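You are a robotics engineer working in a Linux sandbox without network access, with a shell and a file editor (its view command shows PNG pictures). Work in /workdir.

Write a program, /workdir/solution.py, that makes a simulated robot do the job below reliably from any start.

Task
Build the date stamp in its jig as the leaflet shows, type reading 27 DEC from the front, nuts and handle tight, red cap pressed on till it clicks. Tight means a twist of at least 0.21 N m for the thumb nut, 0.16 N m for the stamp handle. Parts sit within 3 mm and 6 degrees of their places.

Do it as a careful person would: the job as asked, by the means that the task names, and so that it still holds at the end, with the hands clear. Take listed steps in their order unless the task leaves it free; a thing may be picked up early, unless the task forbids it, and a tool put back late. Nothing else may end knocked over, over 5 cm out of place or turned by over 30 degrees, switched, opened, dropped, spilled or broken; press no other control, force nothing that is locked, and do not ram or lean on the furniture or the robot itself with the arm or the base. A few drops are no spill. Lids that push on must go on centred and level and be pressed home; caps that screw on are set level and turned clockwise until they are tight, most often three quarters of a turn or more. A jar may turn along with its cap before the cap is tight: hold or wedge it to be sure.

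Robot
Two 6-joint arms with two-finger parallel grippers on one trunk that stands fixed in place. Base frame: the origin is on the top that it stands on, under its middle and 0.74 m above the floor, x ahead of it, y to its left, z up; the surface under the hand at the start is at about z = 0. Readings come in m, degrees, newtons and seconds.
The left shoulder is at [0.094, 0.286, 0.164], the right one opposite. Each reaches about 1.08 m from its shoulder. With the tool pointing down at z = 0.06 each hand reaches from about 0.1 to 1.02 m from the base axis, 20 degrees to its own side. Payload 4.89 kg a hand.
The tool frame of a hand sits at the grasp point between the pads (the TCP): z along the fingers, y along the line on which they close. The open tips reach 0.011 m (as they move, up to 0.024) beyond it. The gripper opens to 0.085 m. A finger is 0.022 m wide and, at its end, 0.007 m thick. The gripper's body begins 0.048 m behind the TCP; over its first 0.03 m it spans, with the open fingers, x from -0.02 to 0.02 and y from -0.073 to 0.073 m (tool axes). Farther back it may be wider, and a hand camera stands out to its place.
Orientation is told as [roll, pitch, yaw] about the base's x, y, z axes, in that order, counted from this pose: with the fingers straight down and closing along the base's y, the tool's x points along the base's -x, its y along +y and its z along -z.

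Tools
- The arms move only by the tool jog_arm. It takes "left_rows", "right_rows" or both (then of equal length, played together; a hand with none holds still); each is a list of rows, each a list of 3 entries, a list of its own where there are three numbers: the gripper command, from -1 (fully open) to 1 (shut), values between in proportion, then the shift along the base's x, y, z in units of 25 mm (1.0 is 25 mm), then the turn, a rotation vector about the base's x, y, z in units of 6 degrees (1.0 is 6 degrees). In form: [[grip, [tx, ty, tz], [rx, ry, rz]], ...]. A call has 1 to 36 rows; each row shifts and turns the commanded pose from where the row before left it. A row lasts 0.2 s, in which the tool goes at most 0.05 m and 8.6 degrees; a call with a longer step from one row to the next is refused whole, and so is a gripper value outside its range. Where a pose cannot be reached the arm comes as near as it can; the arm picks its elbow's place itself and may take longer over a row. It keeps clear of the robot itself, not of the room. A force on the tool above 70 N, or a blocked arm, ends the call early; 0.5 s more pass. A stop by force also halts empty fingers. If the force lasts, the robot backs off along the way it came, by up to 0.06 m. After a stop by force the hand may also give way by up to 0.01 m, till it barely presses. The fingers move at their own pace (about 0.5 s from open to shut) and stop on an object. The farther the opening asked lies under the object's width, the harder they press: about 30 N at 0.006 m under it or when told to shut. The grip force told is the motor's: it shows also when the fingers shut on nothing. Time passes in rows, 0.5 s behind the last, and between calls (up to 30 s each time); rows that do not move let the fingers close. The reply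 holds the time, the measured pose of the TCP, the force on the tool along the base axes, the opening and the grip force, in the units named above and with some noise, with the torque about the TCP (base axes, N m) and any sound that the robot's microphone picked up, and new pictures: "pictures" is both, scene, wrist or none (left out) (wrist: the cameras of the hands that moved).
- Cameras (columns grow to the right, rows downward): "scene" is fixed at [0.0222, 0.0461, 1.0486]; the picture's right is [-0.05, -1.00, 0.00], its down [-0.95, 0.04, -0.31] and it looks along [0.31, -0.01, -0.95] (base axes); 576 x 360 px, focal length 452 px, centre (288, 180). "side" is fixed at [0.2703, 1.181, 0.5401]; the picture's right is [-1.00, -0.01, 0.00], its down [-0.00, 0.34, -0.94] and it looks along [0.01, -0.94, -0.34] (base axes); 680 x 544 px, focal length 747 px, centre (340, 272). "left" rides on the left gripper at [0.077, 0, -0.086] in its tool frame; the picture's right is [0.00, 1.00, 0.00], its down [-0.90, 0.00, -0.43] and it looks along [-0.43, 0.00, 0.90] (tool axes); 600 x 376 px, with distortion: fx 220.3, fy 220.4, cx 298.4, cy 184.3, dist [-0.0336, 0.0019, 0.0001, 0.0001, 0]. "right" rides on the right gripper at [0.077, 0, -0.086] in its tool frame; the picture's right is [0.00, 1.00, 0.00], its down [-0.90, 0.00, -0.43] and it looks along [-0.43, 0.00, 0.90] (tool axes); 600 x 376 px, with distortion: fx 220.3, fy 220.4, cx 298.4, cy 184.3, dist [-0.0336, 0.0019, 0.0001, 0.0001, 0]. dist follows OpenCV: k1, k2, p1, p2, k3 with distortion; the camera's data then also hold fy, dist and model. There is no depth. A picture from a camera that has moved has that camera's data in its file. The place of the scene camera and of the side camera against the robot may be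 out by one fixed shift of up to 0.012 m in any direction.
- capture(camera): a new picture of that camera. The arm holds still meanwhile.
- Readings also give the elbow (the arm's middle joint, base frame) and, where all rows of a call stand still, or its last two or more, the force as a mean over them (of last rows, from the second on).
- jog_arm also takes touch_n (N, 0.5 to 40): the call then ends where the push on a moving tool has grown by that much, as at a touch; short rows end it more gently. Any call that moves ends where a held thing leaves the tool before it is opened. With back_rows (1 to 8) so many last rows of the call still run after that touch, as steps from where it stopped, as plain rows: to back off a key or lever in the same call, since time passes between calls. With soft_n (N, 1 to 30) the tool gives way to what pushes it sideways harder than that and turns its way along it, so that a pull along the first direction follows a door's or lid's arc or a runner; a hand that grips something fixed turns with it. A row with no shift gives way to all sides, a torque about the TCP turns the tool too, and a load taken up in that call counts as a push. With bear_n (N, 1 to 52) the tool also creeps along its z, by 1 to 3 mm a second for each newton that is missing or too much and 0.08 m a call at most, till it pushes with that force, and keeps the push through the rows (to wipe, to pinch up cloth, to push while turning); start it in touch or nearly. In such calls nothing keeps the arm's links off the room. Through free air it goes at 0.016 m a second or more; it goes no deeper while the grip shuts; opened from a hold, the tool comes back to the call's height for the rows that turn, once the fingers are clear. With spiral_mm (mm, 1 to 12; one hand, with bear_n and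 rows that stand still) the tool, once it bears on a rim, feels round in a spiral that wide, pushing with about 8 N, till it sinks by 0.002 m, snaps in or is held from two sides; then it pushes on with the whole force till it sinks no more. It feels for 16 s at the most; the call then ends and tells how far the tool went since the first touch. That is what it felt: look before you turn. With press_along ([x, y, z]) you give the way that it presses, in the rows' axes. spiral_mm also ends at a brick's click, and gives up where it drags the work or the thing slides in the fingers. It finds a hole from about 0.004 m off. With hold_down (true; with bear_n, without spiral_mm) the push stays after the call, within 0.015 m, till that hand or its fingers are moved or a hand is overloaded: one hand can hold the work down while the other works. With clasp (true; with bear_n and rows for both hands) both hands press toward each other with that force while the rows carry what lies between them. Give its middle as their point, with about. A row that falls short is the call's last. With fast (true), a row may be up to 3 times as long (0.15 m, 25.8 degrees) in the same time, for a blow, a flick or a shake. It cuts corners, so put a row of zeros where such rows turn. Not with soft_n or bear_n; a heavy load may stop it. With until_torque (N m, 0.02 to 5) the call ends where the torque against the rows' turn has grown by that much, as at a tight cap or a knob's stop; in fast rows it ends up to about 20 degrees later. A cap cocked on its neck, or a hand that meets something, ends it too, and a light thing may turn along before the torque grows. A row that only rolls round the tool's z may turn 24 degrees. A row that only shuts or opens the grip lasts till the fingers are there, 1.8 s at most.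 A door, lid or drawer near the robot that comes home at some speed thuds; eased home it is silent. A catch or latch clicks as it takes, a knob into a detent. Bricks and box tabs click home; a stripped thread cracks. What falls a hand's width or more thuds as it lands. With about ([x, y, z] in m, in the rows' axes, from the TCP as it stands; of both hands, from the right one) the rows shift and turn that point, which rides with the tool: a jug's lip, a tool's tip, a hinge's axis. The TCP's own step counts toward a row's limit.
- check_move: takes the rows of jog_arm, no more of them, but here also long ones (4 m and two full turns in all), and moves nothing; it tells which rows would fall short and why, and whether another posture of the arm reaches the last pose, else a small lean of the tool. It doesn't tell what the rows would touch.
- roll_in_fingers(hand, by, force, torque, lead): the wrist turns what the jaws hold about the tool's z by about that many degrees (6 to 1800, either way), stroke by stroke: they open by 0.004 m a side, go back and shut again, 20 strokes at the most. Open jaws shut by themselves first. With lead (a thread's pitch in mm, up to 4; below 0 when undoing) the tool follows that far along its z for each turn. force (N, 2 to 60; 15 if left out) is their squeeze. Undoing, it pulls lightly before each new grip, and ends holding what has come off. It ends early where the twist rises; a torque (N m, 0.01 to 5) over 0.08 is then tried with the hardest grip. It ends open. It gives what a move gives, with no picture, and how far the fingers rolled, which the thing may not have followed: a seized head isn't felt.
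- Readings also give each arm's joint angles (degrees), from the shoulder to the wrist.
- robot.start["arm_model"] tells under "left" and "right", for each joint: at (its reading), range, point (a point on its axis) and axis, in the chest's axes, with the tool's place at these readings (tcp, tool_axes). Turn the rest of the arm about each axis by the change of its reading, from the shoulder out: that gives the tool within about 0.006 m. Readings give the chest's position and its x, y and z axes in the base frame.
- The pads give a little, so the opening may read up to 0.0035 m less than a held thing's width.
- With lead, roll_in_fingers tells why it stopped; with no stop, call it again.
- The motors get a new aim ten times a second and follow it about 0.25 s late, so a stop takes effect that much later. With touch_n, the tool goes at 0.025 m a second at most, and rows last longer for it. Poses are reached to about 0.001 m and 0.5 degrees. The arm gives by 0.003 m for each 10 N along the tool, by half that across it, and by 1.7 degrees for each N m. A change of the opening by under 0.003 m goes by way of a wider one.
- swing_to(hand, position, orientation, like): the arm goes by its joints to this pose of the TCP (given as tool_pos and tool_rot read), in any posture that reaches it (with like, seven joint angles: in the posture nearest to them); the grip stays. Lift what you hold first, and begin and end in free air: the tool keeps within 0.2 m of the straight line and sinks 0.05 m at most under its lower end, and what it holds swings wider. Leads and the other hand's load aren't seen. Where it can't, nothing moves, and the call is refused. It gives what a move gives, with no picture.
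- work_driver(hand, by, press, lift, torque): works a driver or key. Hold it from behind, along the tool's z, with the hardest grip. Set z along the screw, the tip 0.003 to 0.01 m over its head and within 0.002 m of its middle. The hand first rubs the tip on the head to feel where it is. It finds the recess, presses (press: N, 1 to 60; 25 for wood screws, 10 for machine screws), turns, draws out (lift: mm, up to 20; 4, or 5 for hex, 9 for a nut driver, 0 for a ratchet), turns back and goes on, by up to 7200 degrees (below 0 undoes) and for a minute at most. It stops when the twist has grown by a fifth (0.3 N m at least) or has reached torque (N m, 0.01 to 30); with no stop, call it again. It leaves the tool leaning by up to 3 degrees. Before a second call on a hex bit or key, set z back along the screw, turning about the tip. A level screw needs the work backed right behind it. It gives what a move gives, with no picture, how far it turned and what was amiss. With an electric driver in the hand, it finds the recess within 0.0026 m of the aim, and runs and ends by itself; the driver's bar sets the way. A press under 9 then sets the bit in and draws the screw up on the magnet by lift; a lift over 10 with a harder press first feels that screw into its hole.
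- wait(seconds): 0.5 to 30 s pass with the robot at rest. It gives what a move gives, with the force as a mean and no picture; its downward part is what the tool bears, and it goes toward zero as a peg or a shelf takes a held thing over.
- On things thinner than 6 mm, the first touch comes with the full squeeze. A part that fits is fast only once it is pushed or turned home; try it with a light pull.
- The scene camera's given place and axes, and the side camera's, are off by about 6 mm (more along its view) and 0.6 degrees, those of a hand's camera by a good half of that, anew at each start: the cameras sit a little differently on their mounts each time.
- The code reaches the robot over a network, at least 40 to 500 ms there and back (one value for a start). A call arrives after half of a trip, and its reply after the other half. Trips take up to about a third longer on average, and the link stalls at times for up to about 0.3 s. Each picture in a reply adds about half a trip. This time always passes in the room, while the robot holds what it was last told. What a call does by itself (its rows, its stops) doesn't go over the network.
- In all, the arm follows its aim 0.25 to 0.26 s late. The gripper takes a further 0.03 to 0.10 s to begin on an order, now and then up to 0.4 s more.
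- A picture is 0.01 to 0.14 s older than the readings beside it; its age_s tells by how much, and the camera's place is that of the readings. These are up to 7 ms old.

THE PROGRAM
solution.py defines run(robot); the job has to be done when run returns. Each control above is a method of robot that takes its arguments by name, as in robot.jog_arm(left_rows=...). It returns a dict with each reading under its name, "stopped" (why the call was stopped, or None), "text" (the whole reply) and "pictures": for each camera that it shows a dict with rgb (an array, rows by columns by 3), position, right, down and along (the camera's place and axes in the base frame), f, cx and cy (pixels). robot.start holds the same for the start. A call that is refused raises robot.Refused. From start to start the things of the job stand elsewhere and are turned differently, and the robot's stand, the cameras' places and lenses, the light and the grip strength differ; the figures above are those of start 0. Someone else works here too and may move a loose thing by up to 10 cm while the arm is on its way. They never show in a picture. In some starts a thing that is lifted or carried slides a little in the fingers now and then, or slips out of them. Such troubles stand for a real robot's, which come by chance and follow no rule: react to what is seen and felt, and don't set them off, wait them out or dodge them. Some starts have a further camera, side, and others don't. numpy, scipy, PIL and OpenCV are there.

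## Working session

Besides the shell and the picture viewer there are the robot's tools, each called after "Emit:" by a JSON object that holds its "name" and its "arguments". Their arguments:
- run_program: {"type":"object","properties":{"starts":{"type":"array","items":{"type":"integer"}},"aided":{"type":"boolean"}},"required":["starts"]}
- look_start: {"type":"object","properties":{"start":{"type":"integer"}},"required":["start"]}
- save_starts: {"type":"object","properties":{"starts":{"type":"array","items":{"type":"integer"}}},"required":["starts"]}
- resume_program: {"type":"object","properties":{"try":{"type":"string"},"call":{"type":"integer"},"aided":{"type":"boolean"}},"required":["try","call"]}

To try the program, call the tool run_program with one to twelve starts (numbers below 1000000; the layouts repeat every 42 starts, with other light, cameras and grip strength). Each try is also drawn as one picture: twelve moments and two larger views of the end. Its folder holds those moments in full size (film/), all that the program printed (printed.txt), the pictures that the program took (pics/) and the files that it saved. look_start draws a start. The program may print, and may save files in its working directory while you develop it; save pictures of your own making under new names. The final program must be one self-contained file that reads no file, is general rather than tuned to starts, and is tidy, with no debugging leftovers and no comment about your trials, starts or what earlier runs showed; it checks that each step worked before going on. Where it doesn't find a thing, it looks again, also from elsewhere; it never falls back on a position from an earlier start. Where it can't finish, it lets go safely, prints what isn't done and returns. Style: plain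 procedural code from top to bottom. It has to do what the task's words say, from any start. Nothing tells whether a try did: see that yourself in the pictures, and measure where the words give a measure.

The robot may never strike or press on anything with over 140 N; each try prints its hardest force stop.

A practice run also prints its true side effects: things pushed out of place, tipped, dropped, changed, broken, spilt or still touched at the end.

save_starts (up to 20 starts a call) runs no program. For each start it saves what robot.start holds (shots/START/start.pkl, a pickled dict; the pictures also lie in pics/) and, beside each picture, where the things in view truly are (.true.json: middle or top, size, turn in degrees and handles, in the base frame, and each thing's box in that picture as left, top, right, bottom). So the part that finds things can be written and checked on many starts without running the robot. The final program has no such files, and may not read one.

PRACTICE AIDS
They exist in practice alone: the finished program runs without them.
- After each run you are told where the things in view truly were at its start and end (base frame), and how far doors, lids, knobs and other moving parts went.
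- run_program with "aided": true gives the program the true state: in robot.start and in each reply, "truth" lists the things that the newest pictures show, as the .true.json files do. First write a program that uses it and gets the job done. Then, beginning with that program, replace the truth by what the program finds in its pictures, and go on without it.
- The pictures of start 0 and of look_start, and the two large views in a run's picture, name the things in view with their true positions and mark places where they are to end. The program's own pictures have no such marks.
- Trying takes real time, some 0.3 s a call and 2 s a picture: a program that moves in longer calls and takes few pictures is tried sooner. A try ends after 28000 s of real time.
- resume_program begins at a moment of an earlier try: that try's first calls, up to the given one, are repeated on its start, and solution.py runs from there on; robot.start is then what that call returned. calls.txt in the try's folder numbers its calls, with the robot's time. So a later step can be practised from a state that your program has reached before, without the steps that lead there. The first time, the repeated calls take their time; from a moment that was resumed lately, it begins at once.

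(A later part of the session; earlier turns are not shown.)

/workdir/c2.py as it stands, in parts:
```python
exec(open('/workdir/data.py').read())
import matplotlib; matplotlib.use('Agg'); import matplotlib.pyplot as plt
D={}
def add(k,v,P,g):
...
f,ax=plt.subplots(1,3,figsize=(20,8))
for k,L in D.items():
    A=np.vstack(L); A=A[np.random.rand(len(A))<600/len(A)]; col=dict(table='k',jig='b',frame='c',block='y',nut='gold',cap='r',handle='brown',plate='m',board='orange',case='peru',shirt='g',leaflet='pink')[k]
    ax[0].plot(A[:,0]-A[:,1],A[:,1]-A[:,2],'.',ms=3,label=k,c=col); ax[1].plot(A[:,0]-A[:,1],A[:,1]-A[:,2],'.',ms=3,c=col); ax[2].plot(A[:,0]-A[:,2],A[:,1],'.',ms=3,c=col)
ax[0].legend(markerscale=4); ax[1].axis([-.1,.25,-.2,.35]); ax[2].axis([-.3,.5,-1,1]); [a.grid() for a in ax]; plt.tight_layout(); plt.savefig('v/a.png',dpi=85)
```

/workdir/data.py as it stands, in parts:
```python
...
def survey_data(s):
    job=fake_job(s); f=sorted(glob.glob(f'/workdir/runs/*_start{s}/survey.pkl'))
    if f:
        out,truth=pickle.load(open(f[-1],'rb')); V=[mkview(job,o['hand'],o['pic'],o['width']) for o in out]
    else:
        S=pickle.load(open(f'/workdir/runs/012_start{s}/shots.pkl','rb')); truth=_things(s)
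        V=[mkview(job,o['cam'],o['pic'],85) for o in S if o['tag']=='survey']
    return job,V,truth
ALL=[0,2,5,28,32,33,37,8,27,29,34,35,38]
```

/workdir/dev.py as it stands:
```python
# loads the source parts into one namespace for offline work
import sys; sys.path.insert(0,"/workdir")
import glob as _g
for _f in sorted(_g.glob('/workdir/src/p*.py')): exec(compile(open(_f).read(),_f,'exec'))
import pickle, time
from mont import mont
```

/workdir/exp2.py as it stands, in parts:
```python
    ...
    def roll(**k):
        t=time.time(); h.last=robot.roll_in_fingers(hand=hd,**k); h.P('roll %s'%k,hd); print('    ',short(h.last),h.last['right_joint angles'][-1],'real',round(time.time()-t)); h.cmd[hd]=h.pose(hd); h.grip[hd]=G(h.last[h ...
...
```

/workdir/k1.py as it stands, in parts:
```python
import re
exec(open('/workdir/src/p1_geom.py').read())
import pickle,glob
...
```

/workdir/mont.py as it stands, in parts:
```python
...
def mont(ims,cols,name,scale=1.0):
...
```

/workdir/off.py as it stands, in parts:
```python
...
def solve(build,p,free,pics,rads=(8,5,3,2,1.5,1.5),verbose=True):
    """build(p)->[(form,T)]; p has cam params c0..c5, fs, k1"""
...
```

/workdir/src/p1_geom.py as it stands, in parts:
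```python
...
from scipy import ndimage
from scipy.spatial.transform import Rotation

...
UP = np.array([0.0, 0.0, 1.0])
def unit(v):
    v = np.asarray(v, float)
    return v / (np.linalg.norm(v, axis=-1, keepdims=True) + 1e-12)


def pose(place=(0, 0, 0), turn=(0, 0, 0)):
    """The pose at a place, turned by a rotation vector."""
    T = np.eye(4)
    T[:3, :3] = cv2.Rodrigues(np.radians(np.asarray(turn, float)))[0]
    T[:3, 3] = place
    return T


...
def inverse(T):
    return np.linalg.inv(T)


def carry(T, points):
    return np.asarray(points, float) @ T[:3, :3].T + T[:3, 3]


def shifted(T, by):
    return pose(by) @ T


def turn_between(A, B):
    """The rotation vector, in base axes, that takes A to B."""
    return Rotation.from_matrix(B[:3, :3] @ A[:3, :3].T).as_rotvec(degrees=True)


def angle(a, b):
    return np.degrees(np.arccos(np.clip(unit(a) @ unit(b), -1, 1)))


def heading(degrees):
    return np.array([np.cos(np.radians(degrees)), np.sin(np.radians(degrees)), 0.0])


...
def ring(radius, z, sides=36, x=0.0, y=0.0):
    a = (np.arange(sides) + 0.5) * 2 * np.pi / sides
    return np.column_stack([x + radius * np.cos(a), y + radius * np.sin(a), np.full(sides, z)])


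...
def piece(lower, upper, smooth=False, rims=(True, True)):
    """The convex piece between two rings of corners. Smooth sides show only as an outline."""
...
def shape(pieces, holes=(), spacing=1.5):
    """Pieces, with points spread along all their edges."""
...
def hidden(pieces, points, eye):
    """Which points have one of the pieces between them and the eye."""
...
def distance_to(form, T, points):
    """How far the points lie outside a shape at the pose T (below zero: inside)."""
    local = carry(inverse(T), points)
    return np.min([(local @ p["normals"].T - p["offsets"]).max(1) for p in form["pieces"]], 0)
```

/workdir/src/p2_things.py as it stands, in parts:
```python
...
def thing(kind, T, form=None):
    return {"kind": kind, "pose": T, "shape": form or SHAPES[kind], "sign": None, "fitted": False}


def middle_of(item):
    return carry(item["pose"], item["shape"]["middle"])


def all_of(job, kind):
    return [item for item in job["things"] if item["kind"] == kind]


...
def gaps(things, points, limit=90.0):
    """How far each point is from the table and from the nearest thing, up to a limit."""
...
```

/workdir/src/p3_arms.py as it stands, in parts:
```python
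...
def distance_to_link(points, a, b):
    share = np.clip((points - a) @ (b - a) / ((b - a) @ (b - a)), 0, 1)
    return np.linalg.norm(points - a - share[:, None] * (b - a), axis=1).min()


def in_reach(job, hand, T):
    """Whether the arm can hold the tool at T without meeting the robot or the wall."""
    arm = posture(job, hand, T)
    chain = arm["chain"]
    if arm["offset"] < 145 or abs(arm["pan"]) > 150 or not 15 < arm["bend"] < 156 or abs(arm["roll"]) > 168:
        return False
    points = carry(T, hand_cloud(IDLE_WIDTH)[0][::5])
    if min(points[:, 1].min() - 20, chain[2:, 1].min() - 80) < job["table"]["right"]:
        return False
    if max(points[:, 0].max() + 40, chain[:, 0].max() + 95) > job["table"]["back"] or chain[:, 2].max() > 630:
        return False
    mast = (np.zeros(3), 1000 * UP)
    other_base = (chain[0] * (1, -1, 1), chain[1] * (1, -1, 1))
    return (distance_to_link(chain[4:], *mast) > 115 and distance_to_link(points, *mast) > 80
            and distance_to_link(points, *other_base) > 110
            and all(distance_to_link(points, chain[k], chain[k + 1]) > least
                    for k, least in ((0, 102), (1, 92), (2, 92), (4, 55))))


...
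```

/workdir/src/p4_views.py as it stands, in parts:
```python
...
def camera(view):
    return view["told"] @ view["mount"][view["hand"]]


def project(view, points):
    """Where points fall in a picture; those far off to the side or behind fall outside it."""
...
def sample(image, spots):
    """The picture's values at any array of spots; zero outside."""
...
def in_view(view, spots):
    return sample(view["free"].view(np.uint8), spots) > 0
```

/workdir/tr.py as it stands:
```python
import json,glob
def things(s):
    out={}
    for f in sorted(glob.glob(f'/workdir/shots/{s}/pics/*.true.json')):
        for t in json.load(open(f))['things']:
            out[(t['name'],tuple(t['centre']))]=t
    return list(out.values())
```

```bash
cd /workdir; python3 - <<'EOF'
s=open('c2.py').read()
s=s.replace("import matplotlib; matplotlib.use('Agg'); import matplotlib.pyplot as plt\n",'')
s=s[:s.index('f,ax=')]+'''
for k,L in D.items():
    A=np.vstack(L); q=lambda x:' '.join('%5.2f'%v for v in np.percentile(x,[5,25,50,75,95]))
    print('%-8s'%k,'R-G',q(A[:,0]-A[:,1]),'| G-B',q(A[:,1]-A[:,2]),'| G',q(A[:,1]))
'''
open('c2.py','w').write(s)
EOF
python3 c2.py
```

```text
0 104/-0.03/-0.03 106/-0.03/-0.02 93/-0.03/-0.02 92/-0.06/-0.03 115/-0.05/-0.03 123/-0.05/-0.02
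2 115/-0.04/-0.04 111/-0.04/-0.05 111/-0.04/-0.05 101/-0.06/-0.01 99/-0.06/-0.01 113/-0.05/-0.01
5 110/-0.18/0.04 110/-0.17/0.04 103/-0.18/0.04 89/-0.09/0.01 100/-0.09/0.02 99/-0.08/0.02
28 141/-0.03/-0.07 137/-0.02/-0.07 144/-0.03/-0.07 144/0.00/-0.12 135/-0.01/-0.12 147/-0.01/-0.11
32 102/-0.10/0.01 112/-0.09/0.02 106/-0.10/0.01 108/-0.03/-0.04 113/-0.04/-0.05 106/-0.03/-0.05
33 94/0.00/-0.05 101/0.00/-0.05 96/0.00/-0.05 85/-0.07/-0.02 85/-0.07/-0.04 80/-0.06/-0.03
37 136/-0.05/0.01 149/-0.05/0.02 145/-0.05/0.01 142/0.01/-0.02 122/-0.01/-0.02 132/-0.01/-0.02
8 110/-0.01/-0.08 119/-0.01/-0.08 94/-0.02/-0.08 106/-0.03/-0.08
27 117/-0.10/0.03 108/-0.10/0.02 112/-0.11/0.04 115/-0.12/0.04
29 109/-0.05/-0.06 112/-0.05/-0.06 114/-0.04/-0.05 116/-0.04/-0.05
34 114/0.03/-0.10 114/0.02/-0.10 106/-0.05/-0.09 126/-0.06/-0.10
35 127/-0.02/-0.07 124/-0.02/-0.07 124/-0.04/-0.07 129/-0.04/-0.06
38 112/-0.03/-0.08 108/-0.02/-0.07 106/-0.01/-0.07 103/-0.03/-0.07
jig      R-G -0.28 -0.26 -0.21 -0.14 -0.07 | G-B -0.30 -0.29 -0.26 -0.22 -0.16 | G -0.76 -0.62 -0.52 -0.35 -0.10
frame    R-G -0.01  0.02  0.03  0.03  0.05 | G-B -0.10 -0.05 -0.04 -0.03 -0.01 | G -0.19  0.06  0.21  0.56  0.78
block    R-G  0.03  0.08  0.11  0.16  0.27 | G-B  0.04  0.11  0.14  0.20  0.33 | G -0.56 -0.16  0.06  0.25  0.46
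case     R-G  0.27  0.28  0.30  0.31  0.33 | G-B  0.27  0.31  0.34  0.37  0.41 | G -0.54 -0.37 -0.20 -0.07  0.07
leaflet  R-G  0.05  0.06  0.06  0.07  0.10 | G-B  0.01  0.02  0.03  0.03  0.06 | G -0.10  0.12  0.24  0.32  0.43
shirt    R-G -0.79 -0.61 -0.57 -0.54 -0.51 | G-B  0.23  0.25  0.26  0.28  0.36 | G -1.27 -0.83 -0.68 -0.55 -0.34
table    R-G -0.01 -0.01 -0.00  0.01  0.01 | G-B -0.02 -0.01 -0.00  0.00  0.01 | G -0.16 -0.01  0.06  0.13  0.22
plate    R-G  0.00  0.02  0.03  0.03  0.04 | G-B -0.07 -0.04 -0.03 -0.02 -0.00 | G -0.34  0.02  0.10  0.20  0.66
nut      R-G  0.17  0.29  0.31  0.32  0.37 | G-B  0.46  0.86  1.02  1.09  1.21 | G -0.73 -0.40 -0.23 -0.10  0.51
board    R-G  0.27  0.30  0.32  0.33  0.35 | G-B  0.29  0.35  0.38  0.40  0.42 | G -0.46 -0.36 -0.22 -0.10  0.03
handle   R-G  0.33  0.38  0.41  0.44  0.47 | G-B  0.22  0.29  0.35  0.39  0.47 | G -1.13 -0.86 -0.72 -0.59 -0.44
cap      R-G  0.42  0.94  1.10  1.15  1.25 | G-B  0.01  0.04  0.07  0.10  0.39 | G -1.29 -1.05 -1.00 -0.90 -0.61
```

```bash
cd /workdir; cat >> src/p4_views.py <<'EOF'


# Colours as log(red / green) and log(green / blue) against the table's, and how far each may stray.
COLOURS = {"table": (0.0, 0.0, 0.03, 0.03), "steel": (0.035, -0.04, 0.026, 0.032), "paper": (0.068, 0.03, 0.036, 0.036),
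           "cream": (0.12, 0.16, 0.075, 0.085), "wood": (0.31, 0.36, 0.08, 0.12), "brass": (0.31, 1.0, 0.15, 0.42),
           "brown": (0.44, 0.35, 0.085, 0.16), "red": (1.1, 0.1, 0.45, 0.25), "blue": (-0.27, -0.28, 0.13, 0.11),
           "green": (-0.6, 0.27, 0.28, 0.16)}
COLOUR_OF = {"block": "cream", "plate": "steel", "nut": "brass", "handle": "brown", "cap": "red", "jig": "blue",
             "frame": "steel", "case": "wood", "board": "wood", "leaflet": "paper"}


def tints(rgb):
    logs = np.log(rgb + 2.0)
    return logs[..., :2] - logs[..., 1:]


def commonest_colour(pixels, near):
    """The colour of those pixels whose tint gathers round the given one."""
    for spread in (0.06, 0.03):
        alike = pixels[np.abs(tints(pixels) - tints(near)).max(1) < spread]
        if len(alike) > len(pixels) / 10:
            near = np.median(alike, 0)
    return near


def balance(job, view):
    """Adds the picture's colours as they compare with the table's."""
    soft = cv2.GaussianBlur(view["rgb"].astype(np.float32), (0, 0), 0.7)
    spots = project(view, table_grid(job, 0, 12)).reshape(-1, 2)
    pixels = sample(soft, spots[in_view(view, spots)])
    if view["hand"] not in job["grey"]:
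        job["grey"][view["hand"]] = commonest_colour(pixels, np.median(pixels, 0))
    grey = commonest_colour(pixels, job["grey"][view["hand"]])
    view["tint"] = tints(soft) - tints(grey)
    red, green, blue = np.moveaxis(soft * (100 / job["grey"][view["hand"]]), 2, 0)
    view["tone"] = np.dstack([(red + green + blue) / 3, 1.5 * (red - green), 1.5 * (green - blue)])
    return view


def likeness(tint, colour):
    """From 0 to 1, how well tints agree with a colour."""
    a, b, stray_a, stray_b = COLOURS[colour]
    return 1 / (1 + (((tint[..., 0] - a) / stray_a) ** 2 + ((tint[..., 1] - b) / stray_b) ** 2) ** 2)


def table_grid(job, z, step):
    """Points over the table at the height z: rows along x, columns along y."""
    table = job["table"]
    x = np.arange(40, min(table["back"], 900), step)
    y = np.arange(max(table["right"], -900), min(table["left"], 900), step)
    return np.stack(np.meshgrid(x, y, [z], indexing="ij"), -1)[:, :, 0].astype(np.float32)


def votes(views, points, colours, blur=1.0):
    """For each colour, the share of the views that show it at the points."""
    sums, count = np.zeros(points.shape[:-1] + (len(colours),), np.float32), np.full(points.shape[:-1], 0.3)
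    for view in views:
        spots = project(view, points)
        seen = in_view(view, spots)
        count += seen
        for k, colour in enumerate(colours):
            sums[..., k] += seen * sample(cv2.GaussianBlur(likeness(view["tint"], colour), (0, 0), blur), spots)
    return np.moveaxis(sums / count[..., None], -1, 0)
EOF
cat > c3.py <<'EOF'
exec(open('/workdir/data.py').read())
ims=[]
for s in [0,2,5,28,33,37,34,29]:
    job,V,truth=survey_data(s); job['table']=dict(left=500,right=-560,back=500)
    V=[balance(job,v) for v in (V[1:]+V[:1] if len(V)>8 else V)]; job['table']=dict(left=900,right=-900,back=900)
    t=time.time(); G=table_grid(job,4,3); m=votes(V,G,['steel','table','paper','wood','blue','green','cream']); 
    im=sum(x[...,None]*np.array(c) for x,c in zip(m,[(255,0,255),(70,70,70),(255,255,255),(160,90,0),(0,0,255),(0,200,0),(255,255,0)]))
    ims.append(np.clip(im,0,255).astype(np.uint8)[::-1,::-1])
print(time.time()-t)
mont(ims,3,'a.png')
EOF
python3 c3.py
```

```text
0.1928706169128418
```

View /workdir/v/a.png

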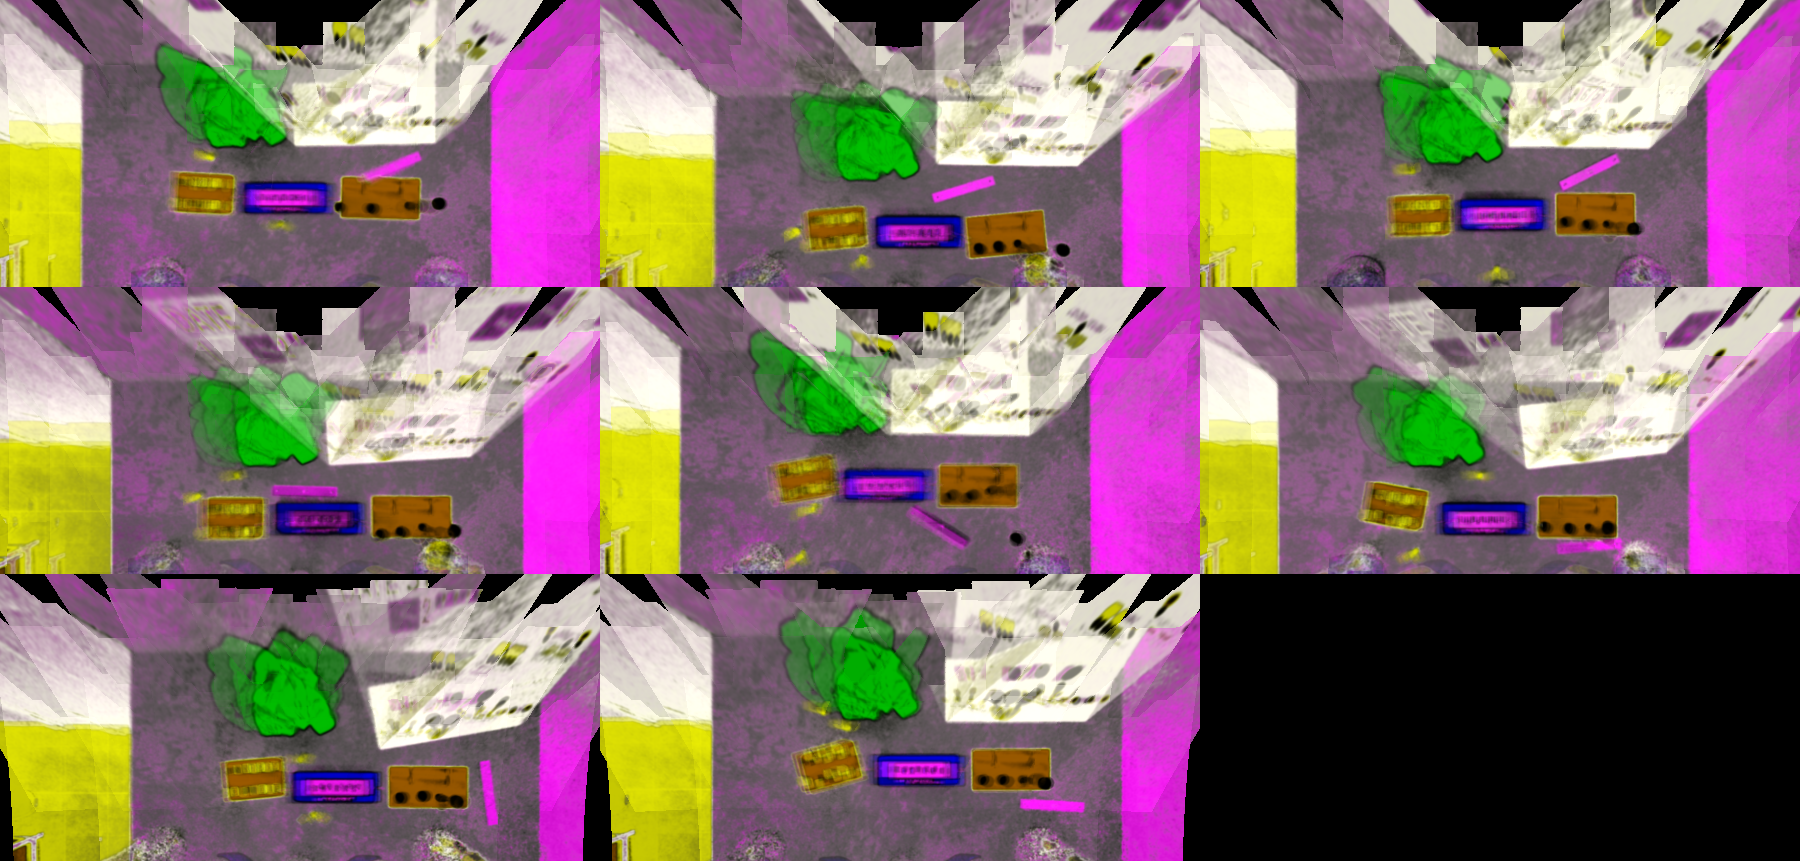

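```bash
cd /workdir; cat > src/p5_fit.py <<'EOF'


# ---------------------------------------------------------------------------
# Fitting a shape's edges to pictures.
# ---------------------------------------------------------------------------

def in_the_way(view, things, place, radius):
    """Those things that may hide something of that radius at a place."""
    eye = camera(view)[:3, 3]
    return [item for item in things if item["shape"]["pieces"]
            and distance_to_link(middle_of(item)[None], eye, place) < item["shape"]["radius"] + radius]


def seen_edges(view, form, T, screens):
    """A shape's edge points that a view shows: their places, their spots in the picture, the way across
    each edge there (outward, on the outline), their lengths in pixels, and which are on the outline."""
    eye = camera(view)[:3, 3]
    local_eye = carry(inverse(T), eye)
    rays = unit(local_eye - form["points"])
    facing1, facing2 = (rays * form["face1"]).sum(1), (rays * form["face2"]).sum(1)
    outline = facing1 * facing2 < 0
    index = np.flatnonzero(np.where(form["smooth"], outline, np.maximum(facing1, facing2) > 0.08))
    index = index[~hidden(form["pieces"], form["points"][index], local_eye)]
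    for item in screens:
        into = inverse(item["pose"])
        index = index[~hidden(item["shape"]["pieces"], carry(into @ T, form["points"][index]), carry(into, eye))]
    offsets = np.stack([0 * form["along"], form["along"] / 2, (form["face1"] + form["face2"]) / 2])[:, index]
    places = carry(T, form["points"][index] + offsets)
    spots, further, outer = project(view, places)
    across = unit(further - spots)[:, ::-1] * (1, -1)
    across *= np.where((across * (outer - spots)).sum(1, keepdims=True) < 0, -1, 1)
    keep = in_view(view, spots)
    length = 2 * np.linalg.norm(further - spots, axis=1)
    return places[0][keep], spots[keep], across[keep], length[keep], outline[index][keep]


def tone_and_colour(view, colour):
    if view.get("colour") != colour:
        view["colour"], view["layers"] = colour, np.dstack([view["tone"], likeness(view["tint"], colour)])
    return view["layers"]


def support(view, colour, spots, across, outline, span):
    """From 0 to about 1, how well the picture bears out an edge at each spot."""
    outer, inner = (sample(tone_and_colour(view, colour), spots + side * span * across) for side in (1, -1))
    contrast = np.sqrt(((outer[..., :3] - inner[..., :3]) ** 2).sum(-1))
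    contrast /= contrast + 12
    return np.where(outline, 0.7 * contrast + 0.45 * inner[..., 3] - 0.2 * outer[..., 3], contrast)


def judge(views, item, things):
    """The evidence for a thing at its pose, and the mean support that its edges find."""
    total = length = 0.0
    for view in views:
        screens = in_the_way(view, things, middle_of(item), item["shape"]["radius"])
        _, spots, across, lengths, outline = seen_edges(view, item["shape"], item["pose"], screens)
        total += lengths @ support(view, COLOUR_OF[item["kind"]], spots, across, outline, 1.3)
        length += lengths.sum()
    return total - 0.4 * length, total / (length + 5)


def edge_misses(view, item, things, reach):
    """Looks across each seen edge for the real one. Gives the edge's places, how far off the real one is
    (pixels), how that changes as the place moves, and how sure it is."""
    screens = in_the_way(view, things, middle_of(item), item["shape"]["radius"])
    places, spots, across, lengths, outline = seen_edges(view, item["shape"], item["pose"], screens)
    steps = np.arange(-reach - 1, reach + 1.01, 0.25)
    profile = sample(tone_and_colour(view, COLOUR_OF[item["kind"]]), spots[:, None] + across[:, None] * steps[:, None])
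    change = profile[:, 6:] - profile[:, :-6]
    strength, steps = np.linalg.norm(change[..., :3], axis=2), steps[3:-3]
    peak = (strength[:, 1:-1] >= strength[:, :-2]) & (strength[:, 1:-1] > strength[:, 2:])
    coloured_within = (profile[:, :-6, 3] + 0.6) * np.where(change[..., 3] > 0.25, 0.5, 1)
    merit = peak * np.sqrt(strength[:, 1:-1]) * np.exp(-(steps[1:-1] / reach) ** 2)
    merit *= np.where(outline[:, None], coloured_within[:, 1:-1], 1)
    best, row = merit.argmax(1) + 1, np.arange(len(spots))
    before, at, after = (strength[row, best + k] for k in (-1, 0, 1))
    misses = steps[best] + 0.25 * np.clip((before - after) / (2 * (before - 2 * at + after) - 1e-6), -1, 1)
    slopes = ((project(view, places + 0.1 * np.eye(3)[:, None]) - spots) * across).sum(2).T / 0.1
    weights = np.clip((at - 3) / 15, 0, 1) * (merit.max(1) > 0) * np.sqrt(lengths)
    return places, misses, slopes, weights


def levers(places, slopes, centre):
    """How the misses change with a shift (mm) and a turn (degrees) about a centre."""
    return np.hstack([slopes, np.radians(np.cross(places - centre, slopes))])


def robust_step(J, misses, weights, reach, stiffness, pull):
    """The least-squares step that heeds stray edges little; springs of some stiffness pull toward a guess."""
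    step = np.zeros(J.shape[1])
    for _ in range(6):
        w = weights / (1 + ((misses - J @ step) / (0.3 * reach)) ** 2)
        step = np.linalg.solve(J.T @ (J * w[:, None]) + stiffness, J.T @ (w * misses) + stiffness @ pull)
    return step


def nudged(T, step, centre):
    return pose(centre + step[:3], step[3:]) @ shifted(T, -centre)


LOOSE = np.diag([0.01, 0.01, 0.01, 0.004, 0.004, 0.004])
LEVEL = np.diag([0.01, 0.01, 0.01, 1e6, 1e6, 0.004])
STANDING = np.diag([0.01, 0.01, 1e6, 1e6, 1e6, 0.004])


def refine(views, item, things, stiffness=LOOSE, reaches=(4, 3, 2, 1.5, 1.5)):
    """The thing, moved to where its edges meet those in the pictures."""
    guess, item = item, dict(item)
    for reach in reaches:
        found = [edge_misses(view, item, things, reach) for view in views]
        places, misses, slopes, weights = (np.concatenate(column) for column in zip(*found))
        centre = middle_of(item)
        pull = np.concatenate([middle_of(guess) - centre, turn_between(item["pose"], guess["pose"])])
        step = robust_step(levers(places, slopes, centre), misses, weights, reach, stiffness, pull)
        item["pose"] = nudged(item["pose"], step, centre)
    item["evidence"], item["support"] = judge(views, item, things)
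    return item


def scan(views, kind, things, place, turns, spans, count=2):
    """The most promising poses for a thing with its middle near a place, turned in one of the given ways."""
    form = SHAPES[kind]
    shifts = np.stack(np.meshgrid(*[np.linspace(-s, s, 2 * int(np.ceil(s / 2.6)) + 1) for s in spans]), -1).reshape(-1, 3)
    looks = [(view, project(view, place + shifts) - project(view, place),
              in_the_way(view, things, place, form["radius"]),
              np.clip(1.6 * view["focal"][0] / np.linalg.norm(camera(view)[:3, 3] - place), 1.3, 2.5)) for view in views]
    found = []
    for turn in turns:
        T = shifted(turn, place - carry(turn, form["middle"]))
        sunk = np.maximum(0, -2 - shifts[:, 2] - carry(T, form["corners"])[:, 2].min())
        evidence = -10 * len(views) * sunk
        for view, slides, screens, span in looks:
            _, spots, across, lengths, outline = (a[::2] for a in seen_edges(view, form, T, screens))
            evidence += (support(view, COLOUR_OF[kind], spots + slides[:, None], across, outline, span) - 0.4) @ lengths
        found.append((evidence.max(), shifted(T, shifts[evidence.argmax()])))
    return [thing(kind, T) for _, T in sorted(found, key=lambda pair: -pair[0])[:count]]


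def tipped(tilts, spins=(0,)):
    """Turns that spin a thing about its own axis and tip it over by each tilt, toward so many headings."""
    return [pose(turn=UP * yaw) @ pose(turn=(tilt, 0, 0)) @ pose(turn=UP * spin)
            for tilt, count in tilts for yaw in np.arange(count) * 360 / count for spin in spins]


# The ways in which each part may lie, the likelier ones first.
WAYS_TO_LIE = {
    "block": [tipped([(0, 1)], range(0, 180, 12)),
              tipped([(90, 24)], (0, 90)) + tipped([(180, 1)], range(0, 180, 15)),
              tipped([(25, 6), (50, 10), (70, 12), (115, 12), (150, 6)], (0, 45, 90, 135))],
    "nut": [tipped([(0, 1), (20, 6), (48, 10)]), tipped([(70, 12), (92, 12), (125, 10), (160, 6), (180, 1)])],
    "cap": [tipped([(0, 1), (22, 6), (50, 10)]), tipped([(90, 16), (130, 10), (158, 6), (180, 1)])],
    "handle": [tipped([(0, 1), (12, 8)]), tipped([(30, 12), (55, 20), (82, 30), (98, 30), (125, 20), (180, 1)])],
}


def levelled(views, item, things):
    """The thing set square to the table, if the pictures allow it as well as they allow its tilt."""
    axes = item["pose"][:3, :3].T
    axis = max(np.vstack([axes, -axes]), key=lambda a: a[2])
    tilt = angle(axis, UP)
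    if tilt > (1.0 if item["kind"] == "plate" else 9.0):
        return item
    square = nudged(item["pose"], np.concatenate([np.zeros(3), unit(np.cross(axis, UP)) * tilt]), middle_of(item))
    level = refine(views, dict(item, pose=square), things, LEVEL, (2, 1.5))
    return level if tilt < 2.5 or level["evidence"] > 0.96 * item["evidence"] else item


def locate(views, kind, things, place, ways, spans=(5, 5, 5), enough=0.62):
    """The best fit for a part near a place. Less likely ways to lie are tried while the fit is not good enough."""
    best = None
    for turns in ways:
        for guess in scan(views, kind, things, place, turns, spans):
            item = refine(views, guess, things)
            if best is None or item["evidence"] > best["evidence"]:
                best = item
        if best["support"] > enough:
            break
    return levelled(views, best, things)
EOF
cat > src/p6_survey.py <<'EOF'


# ---------------------------------------------------------------------------
# Finding everything on the table.
# ---------------------------------------------------------------------------

def best_oblong(image, step, wide, deep, yaws):
    """Where a map best shows an oblong with nothing round it: the match, the cell and the yaw."""
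    half = int((np.hypot(wide, deep) / 2 + 16) / step)
    cells = np.stack(np.meshgrid(*[np.arange(-half, half + 1) * step] * 2, indexing="ij"), -1)
    best = (-np.inf, None, None)
    for yaw in yaws:
        outside = np.maximum(np.abs(cells @ heading(yaw)[:2]) - wide / 2, np.abs(cells @ heading(yaw + 90)[:2]) - deep / 2)
        inner, border = np.clip(0.5 - outside / step, 0, 1) * (outside > -22), (outside > step / 2) & (outside < 14)
        match = cv2.filter2D(image, -1, (inner / inner.sum() - 0.8 * border / border.sum()).astype(np.float32))
        if match.max() > best[0]:
            best = (match.max(), np.unravel_index(match.argmax(), match.shape), yaw)
    return best


def find_table(job, views):
    """The table's side edges; the right one runs along a wall."""
    grid = table_grid(job, 0, 4)
    grid = grid[(grid[:, 0, 0] > 90) & (grid[:, 0, 0] < 400)]
    share = np.percentile(votes(views, grid, ["table"])[0], 70, axis=0) > 0.5
    runs = ndimage.label(ndimage.binary_closing(share, np.ones(15)))[0]
    span = grid[0, runs == np.bincount(runs[runs > 0]).argmax(), 1]
    job["table"].update(right=float(span.min()), left=float(span.max()))


def find_fixture(job, views, kind, wide, deep, height):
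    grid = table_grid(job, height, 3)
    image = votes(views, grid, [COLOUR_OF[kind]])[0].astype(np.float32)
    if kind == "leaflet":
        image = cv2.morphologyEx(image, cv2.MORPH_CLOSE, np.ones((5, 5)))
        image *= 1 - np.roll(image, int(deep / 3), 0)
    match, cell, yaw = best_oblong(image, 3, wide, deep, np.arange(-135, -44, 2.0))
    T = pose(grid[cell] * (1, 1, 0), UP * yaw)
    if kind == "leaflet":
        T = T @ pose((0, (193 - deep) / 2, 0))
    return refine(views, thing(kind, T), [], STANDING, (3, 2, 1.5)) if match > 0.25 else None


def find_shirt(job, views):
    """The cloth, as the cloud of the points that all views show green."""
    grid = np.stack([table_grid(job, z, 8) for z in range(4, 165, 10)])
    blobs = ndimage.label(votes(views, grid, ["green"], 1.5)[0] > 0.72)[0]
    if not blobs.any():
        return []
    cloud = grid[blobs == np.bincount(blobs[blobs > 0]).argmax()]
    middle = cloud.mean(0)
    return [thing("shirt", np.eye(4), {"pieces": [], "cloud": cKDTree(cloud), "middle": middle,
                                       "radius": np.linalg.norm(cloud - middle, axis=1).max()})]


def find_surroundings(job, views):
    """The table, the jig with its frame, and what else stays where it is. Tells whether the jig was found."""
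    find_table(job, views)
    found = [find_fixture(job, views, *row) for row in (
        ("jig", 240, 84, 28), ("case", 160, 110, 26), ("board", 230, 120, 8), ("leaflet", 420, 18, 0))]
    job["things"] = [item for item in found if item]
    for leaflet in all_of(job, "leaflet"):
        job["table"]["back"] = carry(leaflet["pose"], leaflet["shape"]["corners"])[:, 0].max() + 10
    job["things"] += [thing("frame", jig["pose"]) for jig in all_of(job, "jig")] + find_shirt(job, views)
    return bool(all_of(job, "jig"))


def best_views(views, place, count=5):
    """The views that show a place from nearest."""
    showing = [view for view in views if in_view(view, project(view, place + ring(12, 0, 4))).all()]
    return sorted(showing, key=lambda view: np.linalg.norm(camera(view)[:3, 3] - place))[:count]


def open_ground(job, grid):
    """Which points are clear of the robot's feet and of the leaflet, whose pictures show the parts too."""
    clear = np.hypot(grid[..., 0], grid[..., 1]) > 60
    for shoulder in job["shoulder"].values():
        clear &= np.linalg.norm(grid[..., :2] - shoulder[:2], axis=-1) > 80
    for leaflet in all_of(job, "leaflet"):
        clear &= distance_to(leaflet["shape"], leaflet["pose"], grid.reshape(-1, 3)).reshape(clear.shape) > 8
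    return clear


def colour_peaks(job, views, kind, heights, near=None):
    """Places where the views agree on a part's colour, the clearest first."""
    grid = np.stack([table_grid(job, z, 4) for z in heights])
    if near is not None:
        grid = grid[:, np.abs(grid[0, :, 0, 0] - near[0]) < 130][:, :, np.abs(grid[0, 0, :, 1] - near[1]) < 130]
    vote = ndimage.gaussian_filter(votes(views, grid, [COLOUR_OF[kind]])[0], (0.6, 1.5, 1.5), mode="nearest")
    peaks = (vote == ndimage.maximum_filter(vote, (len(heights), 7, 7))) & (vote > 0.2)
    places = grid[peaks][np.argsort(-vote[peaks])].astype(float)
    return places[open_ground(job, places)]


def find_plate(job, views, things):
    """The best fit for the plate among the long strips of steel."""
    guesses = []
    for height in (8, 16, 26, 38):
        grid = table_grid(job, height, 3)
        clear = open_ground(job, grid)
        for frame in all_of(job, "frame"):
            clear &= (np.abs(carry(inverse(frame["pose"]), grid)[..., :2]) > (100, 30)).any(-1)
        image = (votes(views, grid, ["steel"])[0] * clear).astype(np.float32)
        match, cell, yaw = best_oblong(image, 3, 190, 26, np.arange(0, 180, 4.0))
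        guesses.append((match, grid[cell] + 2.5 * UP, yaw))
    fits = []
    for _, place, yaw in sorted(guesses, key=lambda guess: -guess[0])[:2]:
        turns = [pose(turn=UP * (yaw + more)) @ pose(turn=(0, pitch, 0))
                 for more in (-2, 0, 2) for pitch in range(-16, 17, 4)]
        fits.append(locate(best_views(views, place, 6) or views, "plate", things, place, [turns], (5, 5, 7)))
    return max(fits, key=lambda item: item["evidence"])


def overlaps(item, things):
    """Whether a part would lie within another."""
    core = carry(item["pose"], [piece["corners"].mean(0) for piece in item["shape"]["pieces"]])
    return any(distance_to(other["shape"], other["pose"], core).min() < 1.5 for other in things
               if other["kind"] in PARTS)


HEIGHTS = {"handle": range(12, 85, 8), "cap": range(6, 50, 6), "nut": range(8, 70, 6), "block": range(10, 72, 6)}
LEAST_SUPPORT = 0.5


def find_parts(job, views, kind, count, things, near=None):
    """Up to so many parts of a kind, other than those among the known things."""
    if kind == "plate":
        return [item for item in [find_plate(job, views, things)] if item["support"] > LEAST_SUPPORT]
    found = []
    for place in colour_peaks(job, views, kind, HEIGHTS[kind], near)[:count + 10]:
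        known = things + found
        showing = best_views(views, place)
        if len(showing) < 2 or gaps([item for item in known if item["kind"] in PARTS], place[None])[0] < 3:
            continue
        spans = (6, 6, 14) if kind == "handle" else (5, 5, 10) if kind == "block" else (5, 5, 5)
        item = locate(showing, kind, known, place - UP * (spans[2] - 5), WAYS_TO_LIE[kind][:2], spans)
        if item["support"] > LEAST_SUPPORT and not overlaps(item, known):
            found.append(item)
        if sum(item["support"] > 0.6 for item in found) == count:
            break
    return sorted(found, key=lambda item: -item["support"])[:count]
EOF
python3 - <<'EOF'
s=open('/workdir/src/p1_geom.py').read()
s=s.replace('from scipy.spatial.transform','from scipy.spatial import cKDTree\nfrom scipy.spatial.transform')
s=s.replace('''    local = carry(inverse(T), points)
    return''','''    local = carry(inverse(T), points)
    if "cloud" in form:
        return form["cloud"].query(local)[0] - 5
    return''')
open('/workdir/src/p1_geom.py','w').write(s)
s=open('/workdir/src/p3_arms.py').read()
s=s.replace("points[:, 0].max() + 40, chain[:, 0].max() + 95","points[:, 0].max() + 20, chain[:, 0].max() + 75")
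open('/workdir/src/p3_arms.py','w').write(s)
EOF
cat >> data.py <<'EOF'
def kind_of(n):
    for k in ('block','plate','nut','cap','handle','jig','frame','case','board','leaflet','shirt'):
        if k in n: return k
def prep(s):
    job,V,truth=survey_data(s); job['table']=dict(left=500,right=-560,back=500)
    V=[balance(job,v) for v in (V[1:]+V[:1] if len(V)>8 else V)]; job['table']=dict(left=900,right=-900,back=900)
    return job,V,truth
def true_mid(t): return np.array(t['centre'])*1000
def cmp(item,truth):
    c=[t for t in truth if kind_of(t['name'])==item['kind']]
    if not c: return None,None
    t=min(c,key=lambda t:np.linalg.norm(true_mid(t)-middle_of(item))); return t,middle_of(item)-true_mid(t)
def draw(view,items,place,w=45,k=4,things=()):
    u,v=np.round(project(view,place)); c=cv2.getRectSubPix(view['rgb'],(2*w,2*w),(float(u)-.5,float(v)-.5)); c=cv2.resize(np.clip(c*1.3,0,255).astype(np.uint8),None,fx=k,fy=k,interpolation=cv2.INTER_CUBIC)
    for it in items:
        for x,y in seen_edges(view,it['shape'],it['pose'],[t for t in things if t is not it and t['shape']['pieces']])[1]: cv2.circle(c,(int(round((x-u+w+.5)*k-.5)),int(round((y-v+w+.5)*k-.5))),1,(255,0,255),-1)
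    return c
EOF
cat > t1.py <<'EOF'
exec(open('/workdir/data.py').read())
for s in [int(a) for a in sys.argv[1:]] or ALL:
    job,V,truth=prep(s); t0=time.time(); find_surroundings(job,V); o='%d %s %.1fs'%(s,{k:round(v) for k,v in job['table'].items()},time.time()-t0)
    for it in job['things']:
        if it['kind'] in('shirt','frame'): continue
        t,e=cmp(it,truth); yaw=np.degrees(np.arctan2(it['pose'][1,0],it['pose'][0,0]))
        o+=' | %s %.2f %s'%(it['kind'],it['support'],'%.0f %.0f %.1f'%(*e[:2],yaw-t['yaw']) if t else middle_of(it)[:2].round())
    print(o); o='   '
    for kind,n in (('handle',1),('cap',1),('nut',2),('plate',1),('block',8)):
        t0=time.time(); F=find_parts(job,V,kind,n,job['things']); job['things']+=F; o+=' %s(%d/%d %.1fs)'%(kind,len(F),n,time.time()-t0)
        for it in F:
            t,e=cmp(it,truth); tl=angle(it['pose'][:3,2],UP)
            o+=' %.2f'%it['support']+('?' if t is None else '' if np.linalg.norm(e)<4 and abs(tl-t.get('tilt',0))<5 else '[%s %.0f/%.0f]'%(e.round(),tl,t.get('tilt',0)))
    print(o)
EOF
python3 t1.py
```

```text
0 {'left': 652, 'right': -576, 'back': 675} 1.7s | jig 0.56 -3 -3 0.1 | case 0.58 -19 -502 1.3 | board 0.69 -3 -4 0.4 | leaflet 0.61 -1 -2 0.2
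    handle(1/1 8.9s) 0.57 cap(1/1 0.4s) 0.87[[-3. -3.  1.] 17/0] nut(2/2 1.0s) 0.73[[-4. -4. -2.] 54/53] 0.52[[-2. -9.  1.] 154/0] plate(1/1 2.0s) 0.70[[-3. -4.  2.] 7/6] block(8/8 4.9s) 0.75[[-5. -4. -1.] 0/0] 0.72[[-6. -5. -1.] 5/0] 0.72[[-5. -3. -3.] 0/0] 0.70[[-5. -3. -1.] 0/0] 0.67[[-3. -4. -2.] 5/0] 0.66[[-9. -8.  2.] 14/0] 0.66[[ -5. -10.   5.] 0/0] 0.63[[-3. -0. -3.] 3/0]
2 {'left': 552, 'right': -672, 'back': 609} 1.6s | jig 0.53 -0 2 -0.3 | case 0.56 -16 -513 0.3 | board 0.69 -2 3 0.4 | leaflet 0.57 -1 1 0.3
    handle(1/1 7.9s) 0.56[[-2. -2. -5.] 0/0] cap(1/1 0.4s) 0.79[[-1. -4. -5.] 16/0] nut(2/2 0.9s) 0.77[[-4. -2. -6.] 0/0] 0.57[[-8. -0. -4.] 74/0] plate(1/1 1.9s) 0.76[[-2. -1. -6.] 0/0] block(8/8 5.7s) 0.72[[-2. -1. -6.] 0/0] 0.67[[-0.  0. -6.] 0/0] 0.67[[-1.  0. -6.] 0/0] 0.66[[-3. -0. -6.] 4/0] 0.64[[-2.  0. -6.] 0/0] 0.63[[ 2.  0. 17.] 0/0] 0.61[[-2.  0. -6.] 0/0] 0.61[[-1.  0. -6.] 0/0]
5 {'left': 608, 'right': -628, 'back': 664} 1.6s | jig 0.61 -0 -1 0.1 | case 0.58 2 -533 -0.6 | board 0.71 -4 -2 0.2 | leaflet 0.57 -1 -2 -0.1
    handle(1/1 7.7s) 0.60 cap(1/1 0.4s) 0.82[[-4. -2. -2.] 10/0] nut(2/2 0.8s) 0.78[[-4. -2.  0.] 0/0] 0.65[[-10.  -1.   4.] 166/0] plate(1/1 1.7s) 0.67[[-3. -4. -5.] 5/0] block(8/8 5.2s) 0.77 0.76 0.76 0.73[[-3. -1.  1.] 6/0] 0.71 0.68[[-5.  1. -0.] 0/0] 0.67 0.66
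28 {'left': 564, 'right': -676, 'back': 592} 1.6s | jig 0.50 1 2 -0.8 | case 0.50 6 -549 -0.0 | board 0.65 -0 0 -0.1 | leaflet 0.47 3 -1 -0.6
    handle(0/1 7.4s) cap(1/1 0.4s) 0.68[[-1. -0. -3.] 14/20] nut(2/2 0.6s) 0.69 0.64 plate(1/1 1.7s) 0.67[[-0.  1. -0.] 7/0] block(8/8 7.7s) 0.72 0.70 0.68 0.65 0.62 0.60[[-5.  1.  1.] 7/0] 0.53[[ 2.  2. 20.] 180/0] 0.53[[ 1.  2. 14.] 180/0]
32 {'left': 660, 'right': -584, 'back': 669} 1.6s | jig 0.60 -1 -2 -0.1 | case 0.67 -1 -1 0.4 | board 0.69 -1 -3 0.1 | leaflet 0.61 2 -5 -0.1
    handle(1/1 6.3s) 0.54[[-4. -3.  6.] 0/0] cap(1/1 0.4s) 0.82[[-4. -5.  5.] 12/0] nut(2/2 0.6s) 0.74[[-1. -3.  8.] 10/0] 0.71[[-1. -3.  7.] 7/0] plate(1/1 2.1s) 0.74[[-3. -3.  6.] 7/0] block(8/8 5.0s) 0.83 0.83 0.81 0.80 0.78 0.76 0.69 0.65
33 {'left': 660, 'right': -576, 'back': 666} 1.6s | jig 0.52 -2 -2 -0.3 | case 0.52 -21 -533 -9.8 | board 0.64 -10 2 0.1 | leaflet 0.55 -2 -3 0.0
    handle(1/1 7.1s) 0.57[[-9.  3.  4.] 0/0] cap(1/1 0.4s) 0.77[[-8.  2.  6.] 17/0] nut(2/2 0.7s) 0.73[[-9.  3.  5.] 0/0] 0.73[[-9.  3.  5.] 0/0] plate(0/1 1.8s) block(8/8 6.9s) 0.77 0.77 0.75 0.75 0.74 0.68[[-1. -4.  7.] 0/0] 0.67[[-1. -3. 25.] 180/0] 0.54[[-2. -2.  4.] 175/0]
37 {'left': 660, 'right': -572, 'back': 606} 1.6s | jig 0.50 -1 2 -0.1 | case 0.49 -29 -518 11.7 | board 0.65 1 1 0.5 | leaflet 0.46 2 -0 1.0
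    handle(0/1 8.3s) cap(1/1 0.4s) 0.62[[ 1.  2. -3.] 39/0] nut(1/2 0.8s) 0.72[[ 1. -1.  0.] 12/0] plate(1/1 2.1s) 0.55 block(8/8 6.6s) 0.75 0.73 0.73 0.68 0.66[[-3.  5. -0.] 8/0] 0.63[[-3.  3.  1.] 6/0] 0.62[[-0.  2. 20.] 170/0] 0.58
8 {'left': 664, 'right': -572, 'back': 763} 1.4s | jig 0.55 [359.  44.] | case 0.48 -4 -479 -0.0 | board 0.66 [ 361. -236.] | leaflet 0.71 4 -2 0.2
    handle(1/1 11.1s) 0.56 cap(1/1 0.3s) 0.79[[ 1. -2. -5.] 10/0] nut(2/2 0.8s) 0.61[[-4. -3.  7.] 166/0] 0.61[[ 6. -1.  4.] 180/0] plate(1/1 2.3s) 0.67 block(8/8 5.8s) 0.69[[-4.  1.  3.] 0/0] 0.66[[ 0. -0. -0.] 10/0] 0.65 0.64[[-5.  2.  4.] 0/0] 0.63[[-3.  4. 18.] 180/0] 0.61[[ 1. -4.  4.] 3/0] 0.58[[  2. -14.  -5.] 90/0] 0.57[[ -1. -14.  -8.] 90/0]
27 {'left': 564, 'right': -672, 'back': 647} 1.4s | jig 0.62 -3 -0 0.3 | case 0.55 [ 260. -294.] | board 0.73 [ 258. -336.] | leaflet 0.65 0 -0 -0.2
    handle(1/1 11.1s) 0.54 cap(1/1 0.3s) 0.72 nut(2/2 0.4s) 0.67[[-2. -3.  1.] 41/51] 0.63[[-4.  0. -1.] 15/0] plate(1/1 1.5s) 0.66 block(8/8 4.1s) 0.66[[-2. -1.  3.] 9/0] 0.66[[-2.  1. 13.] 3/0] 0.66[[-2.  1.  7.] 0/0] 0.65[[-3.  1.  7.] 0/0] 0.63[[-17.  37.   5.] 0/0] 0.63 0.63[[-4.  1. 22.] 174/0] 0.59
29 {'left': 560, 'right': -668, 'back': 663} 1.4s | jig 0.51 [312. -55.] | case 0.54 -11 -544 -14.6 | board 0.65 [ 313. -334.] | leaflet 0.59 3 -4 0.9
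    handle(1/1 12.8s) 0.55 cap(1/1 0.3s) 0.77[[ 3.  0. -4.] 12/0] nut(2/2 1.2s) 0.75 0.58[[ 3.  6. 11.] 180/0] plate(1/1 1.6s) 0.78[[ 4.  2. -1.] 4/0] block(8/8 4.6s) 0.67 0.65 0.65 0.65 0.63 0.62[[-3. -3. 24.] 13/0] 0.62[[-1. -6.  7.] 170/0] 0.58
34 {'left': 504, 'right': -724, 'back': 645} 1.3s | jig 0.54 [ 261. -105.] | case 0.49 -20 -461 -5.0 | board 0.71 -0 -0 -0.0 | leaflet 0.57 1 -2 0.0
    handle(0/1 11.2s) cap(1/1 0.4s) 0.51[[-1. -1. -8.] 177/0] nut(1/2 1.1s) 0.59[[1. 4. 7.] 28/0] plate(1/1 1.5s) 0.64 block(8/8 4.8s) 0.69 0.69[[ 2. -1. -3.] 0/0] 0.68 0.66[[-2. 37. -1.] 0/0] 0.64[[ 3. -3. -4.] 6/0] 0.64[[ 1.  0. -3.] 5/0] 0.62 0.58
35 {'left': 552, 'right': 148, 'back': 900} 0.7s | case 0.58 [357. 187.] | board 0.39 2 484 0.1
    handle(0/1 0.1s) cap(0/1 0.1s) nut(0/2 0.6s) plate(0/1 0.6s) block(5/8 4.4s) 0.78[[-3. 35. -2.] 0/0] 0.75[[-3. -2. -3.] 0/0] 0.68[[-3. -2. -2.] 0/0] 0.64 0.60[[-2. -1. -5.] 101/90]
38 {'left': 608, 'right': -616, 'back': 612} 1.4s | jig 0.56 [214.   2.] | case 0.54 9 -551 1.5 | board 0.69 [ 214. -282.] | leaflet 0.57 6 4 0.4
    handle(1/1 6.6s) 0.58[[ 4.  3. -4.] 0/0] cap(0/1 0.3s) nut(2/2 0.7s) 0.74[[ 3.  4. -5.] 0/0] 0.53[[ 5. 11.  3.] 61/0] plate(1/1 1.9s) 0.70[[ 4.  4. -2.] 5/5] block(8/8 5.3s) 0.71[[ 1.  1. -4.] 7/0] 0.70[[ 2.  3. -4.] 90/90] 0.68[[ 2.  3. -3.] 0/0] 0.67[[ 2.  3. -3.] 3/0] 0.66[[ 2.  3. -5.] 0/0] 0.59[[ 2.  3. -4.] 0/0] 0.59[[ 2.  3. -3.] 0/0] 0.57[[-1. -6.  7.] 90/0]
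```

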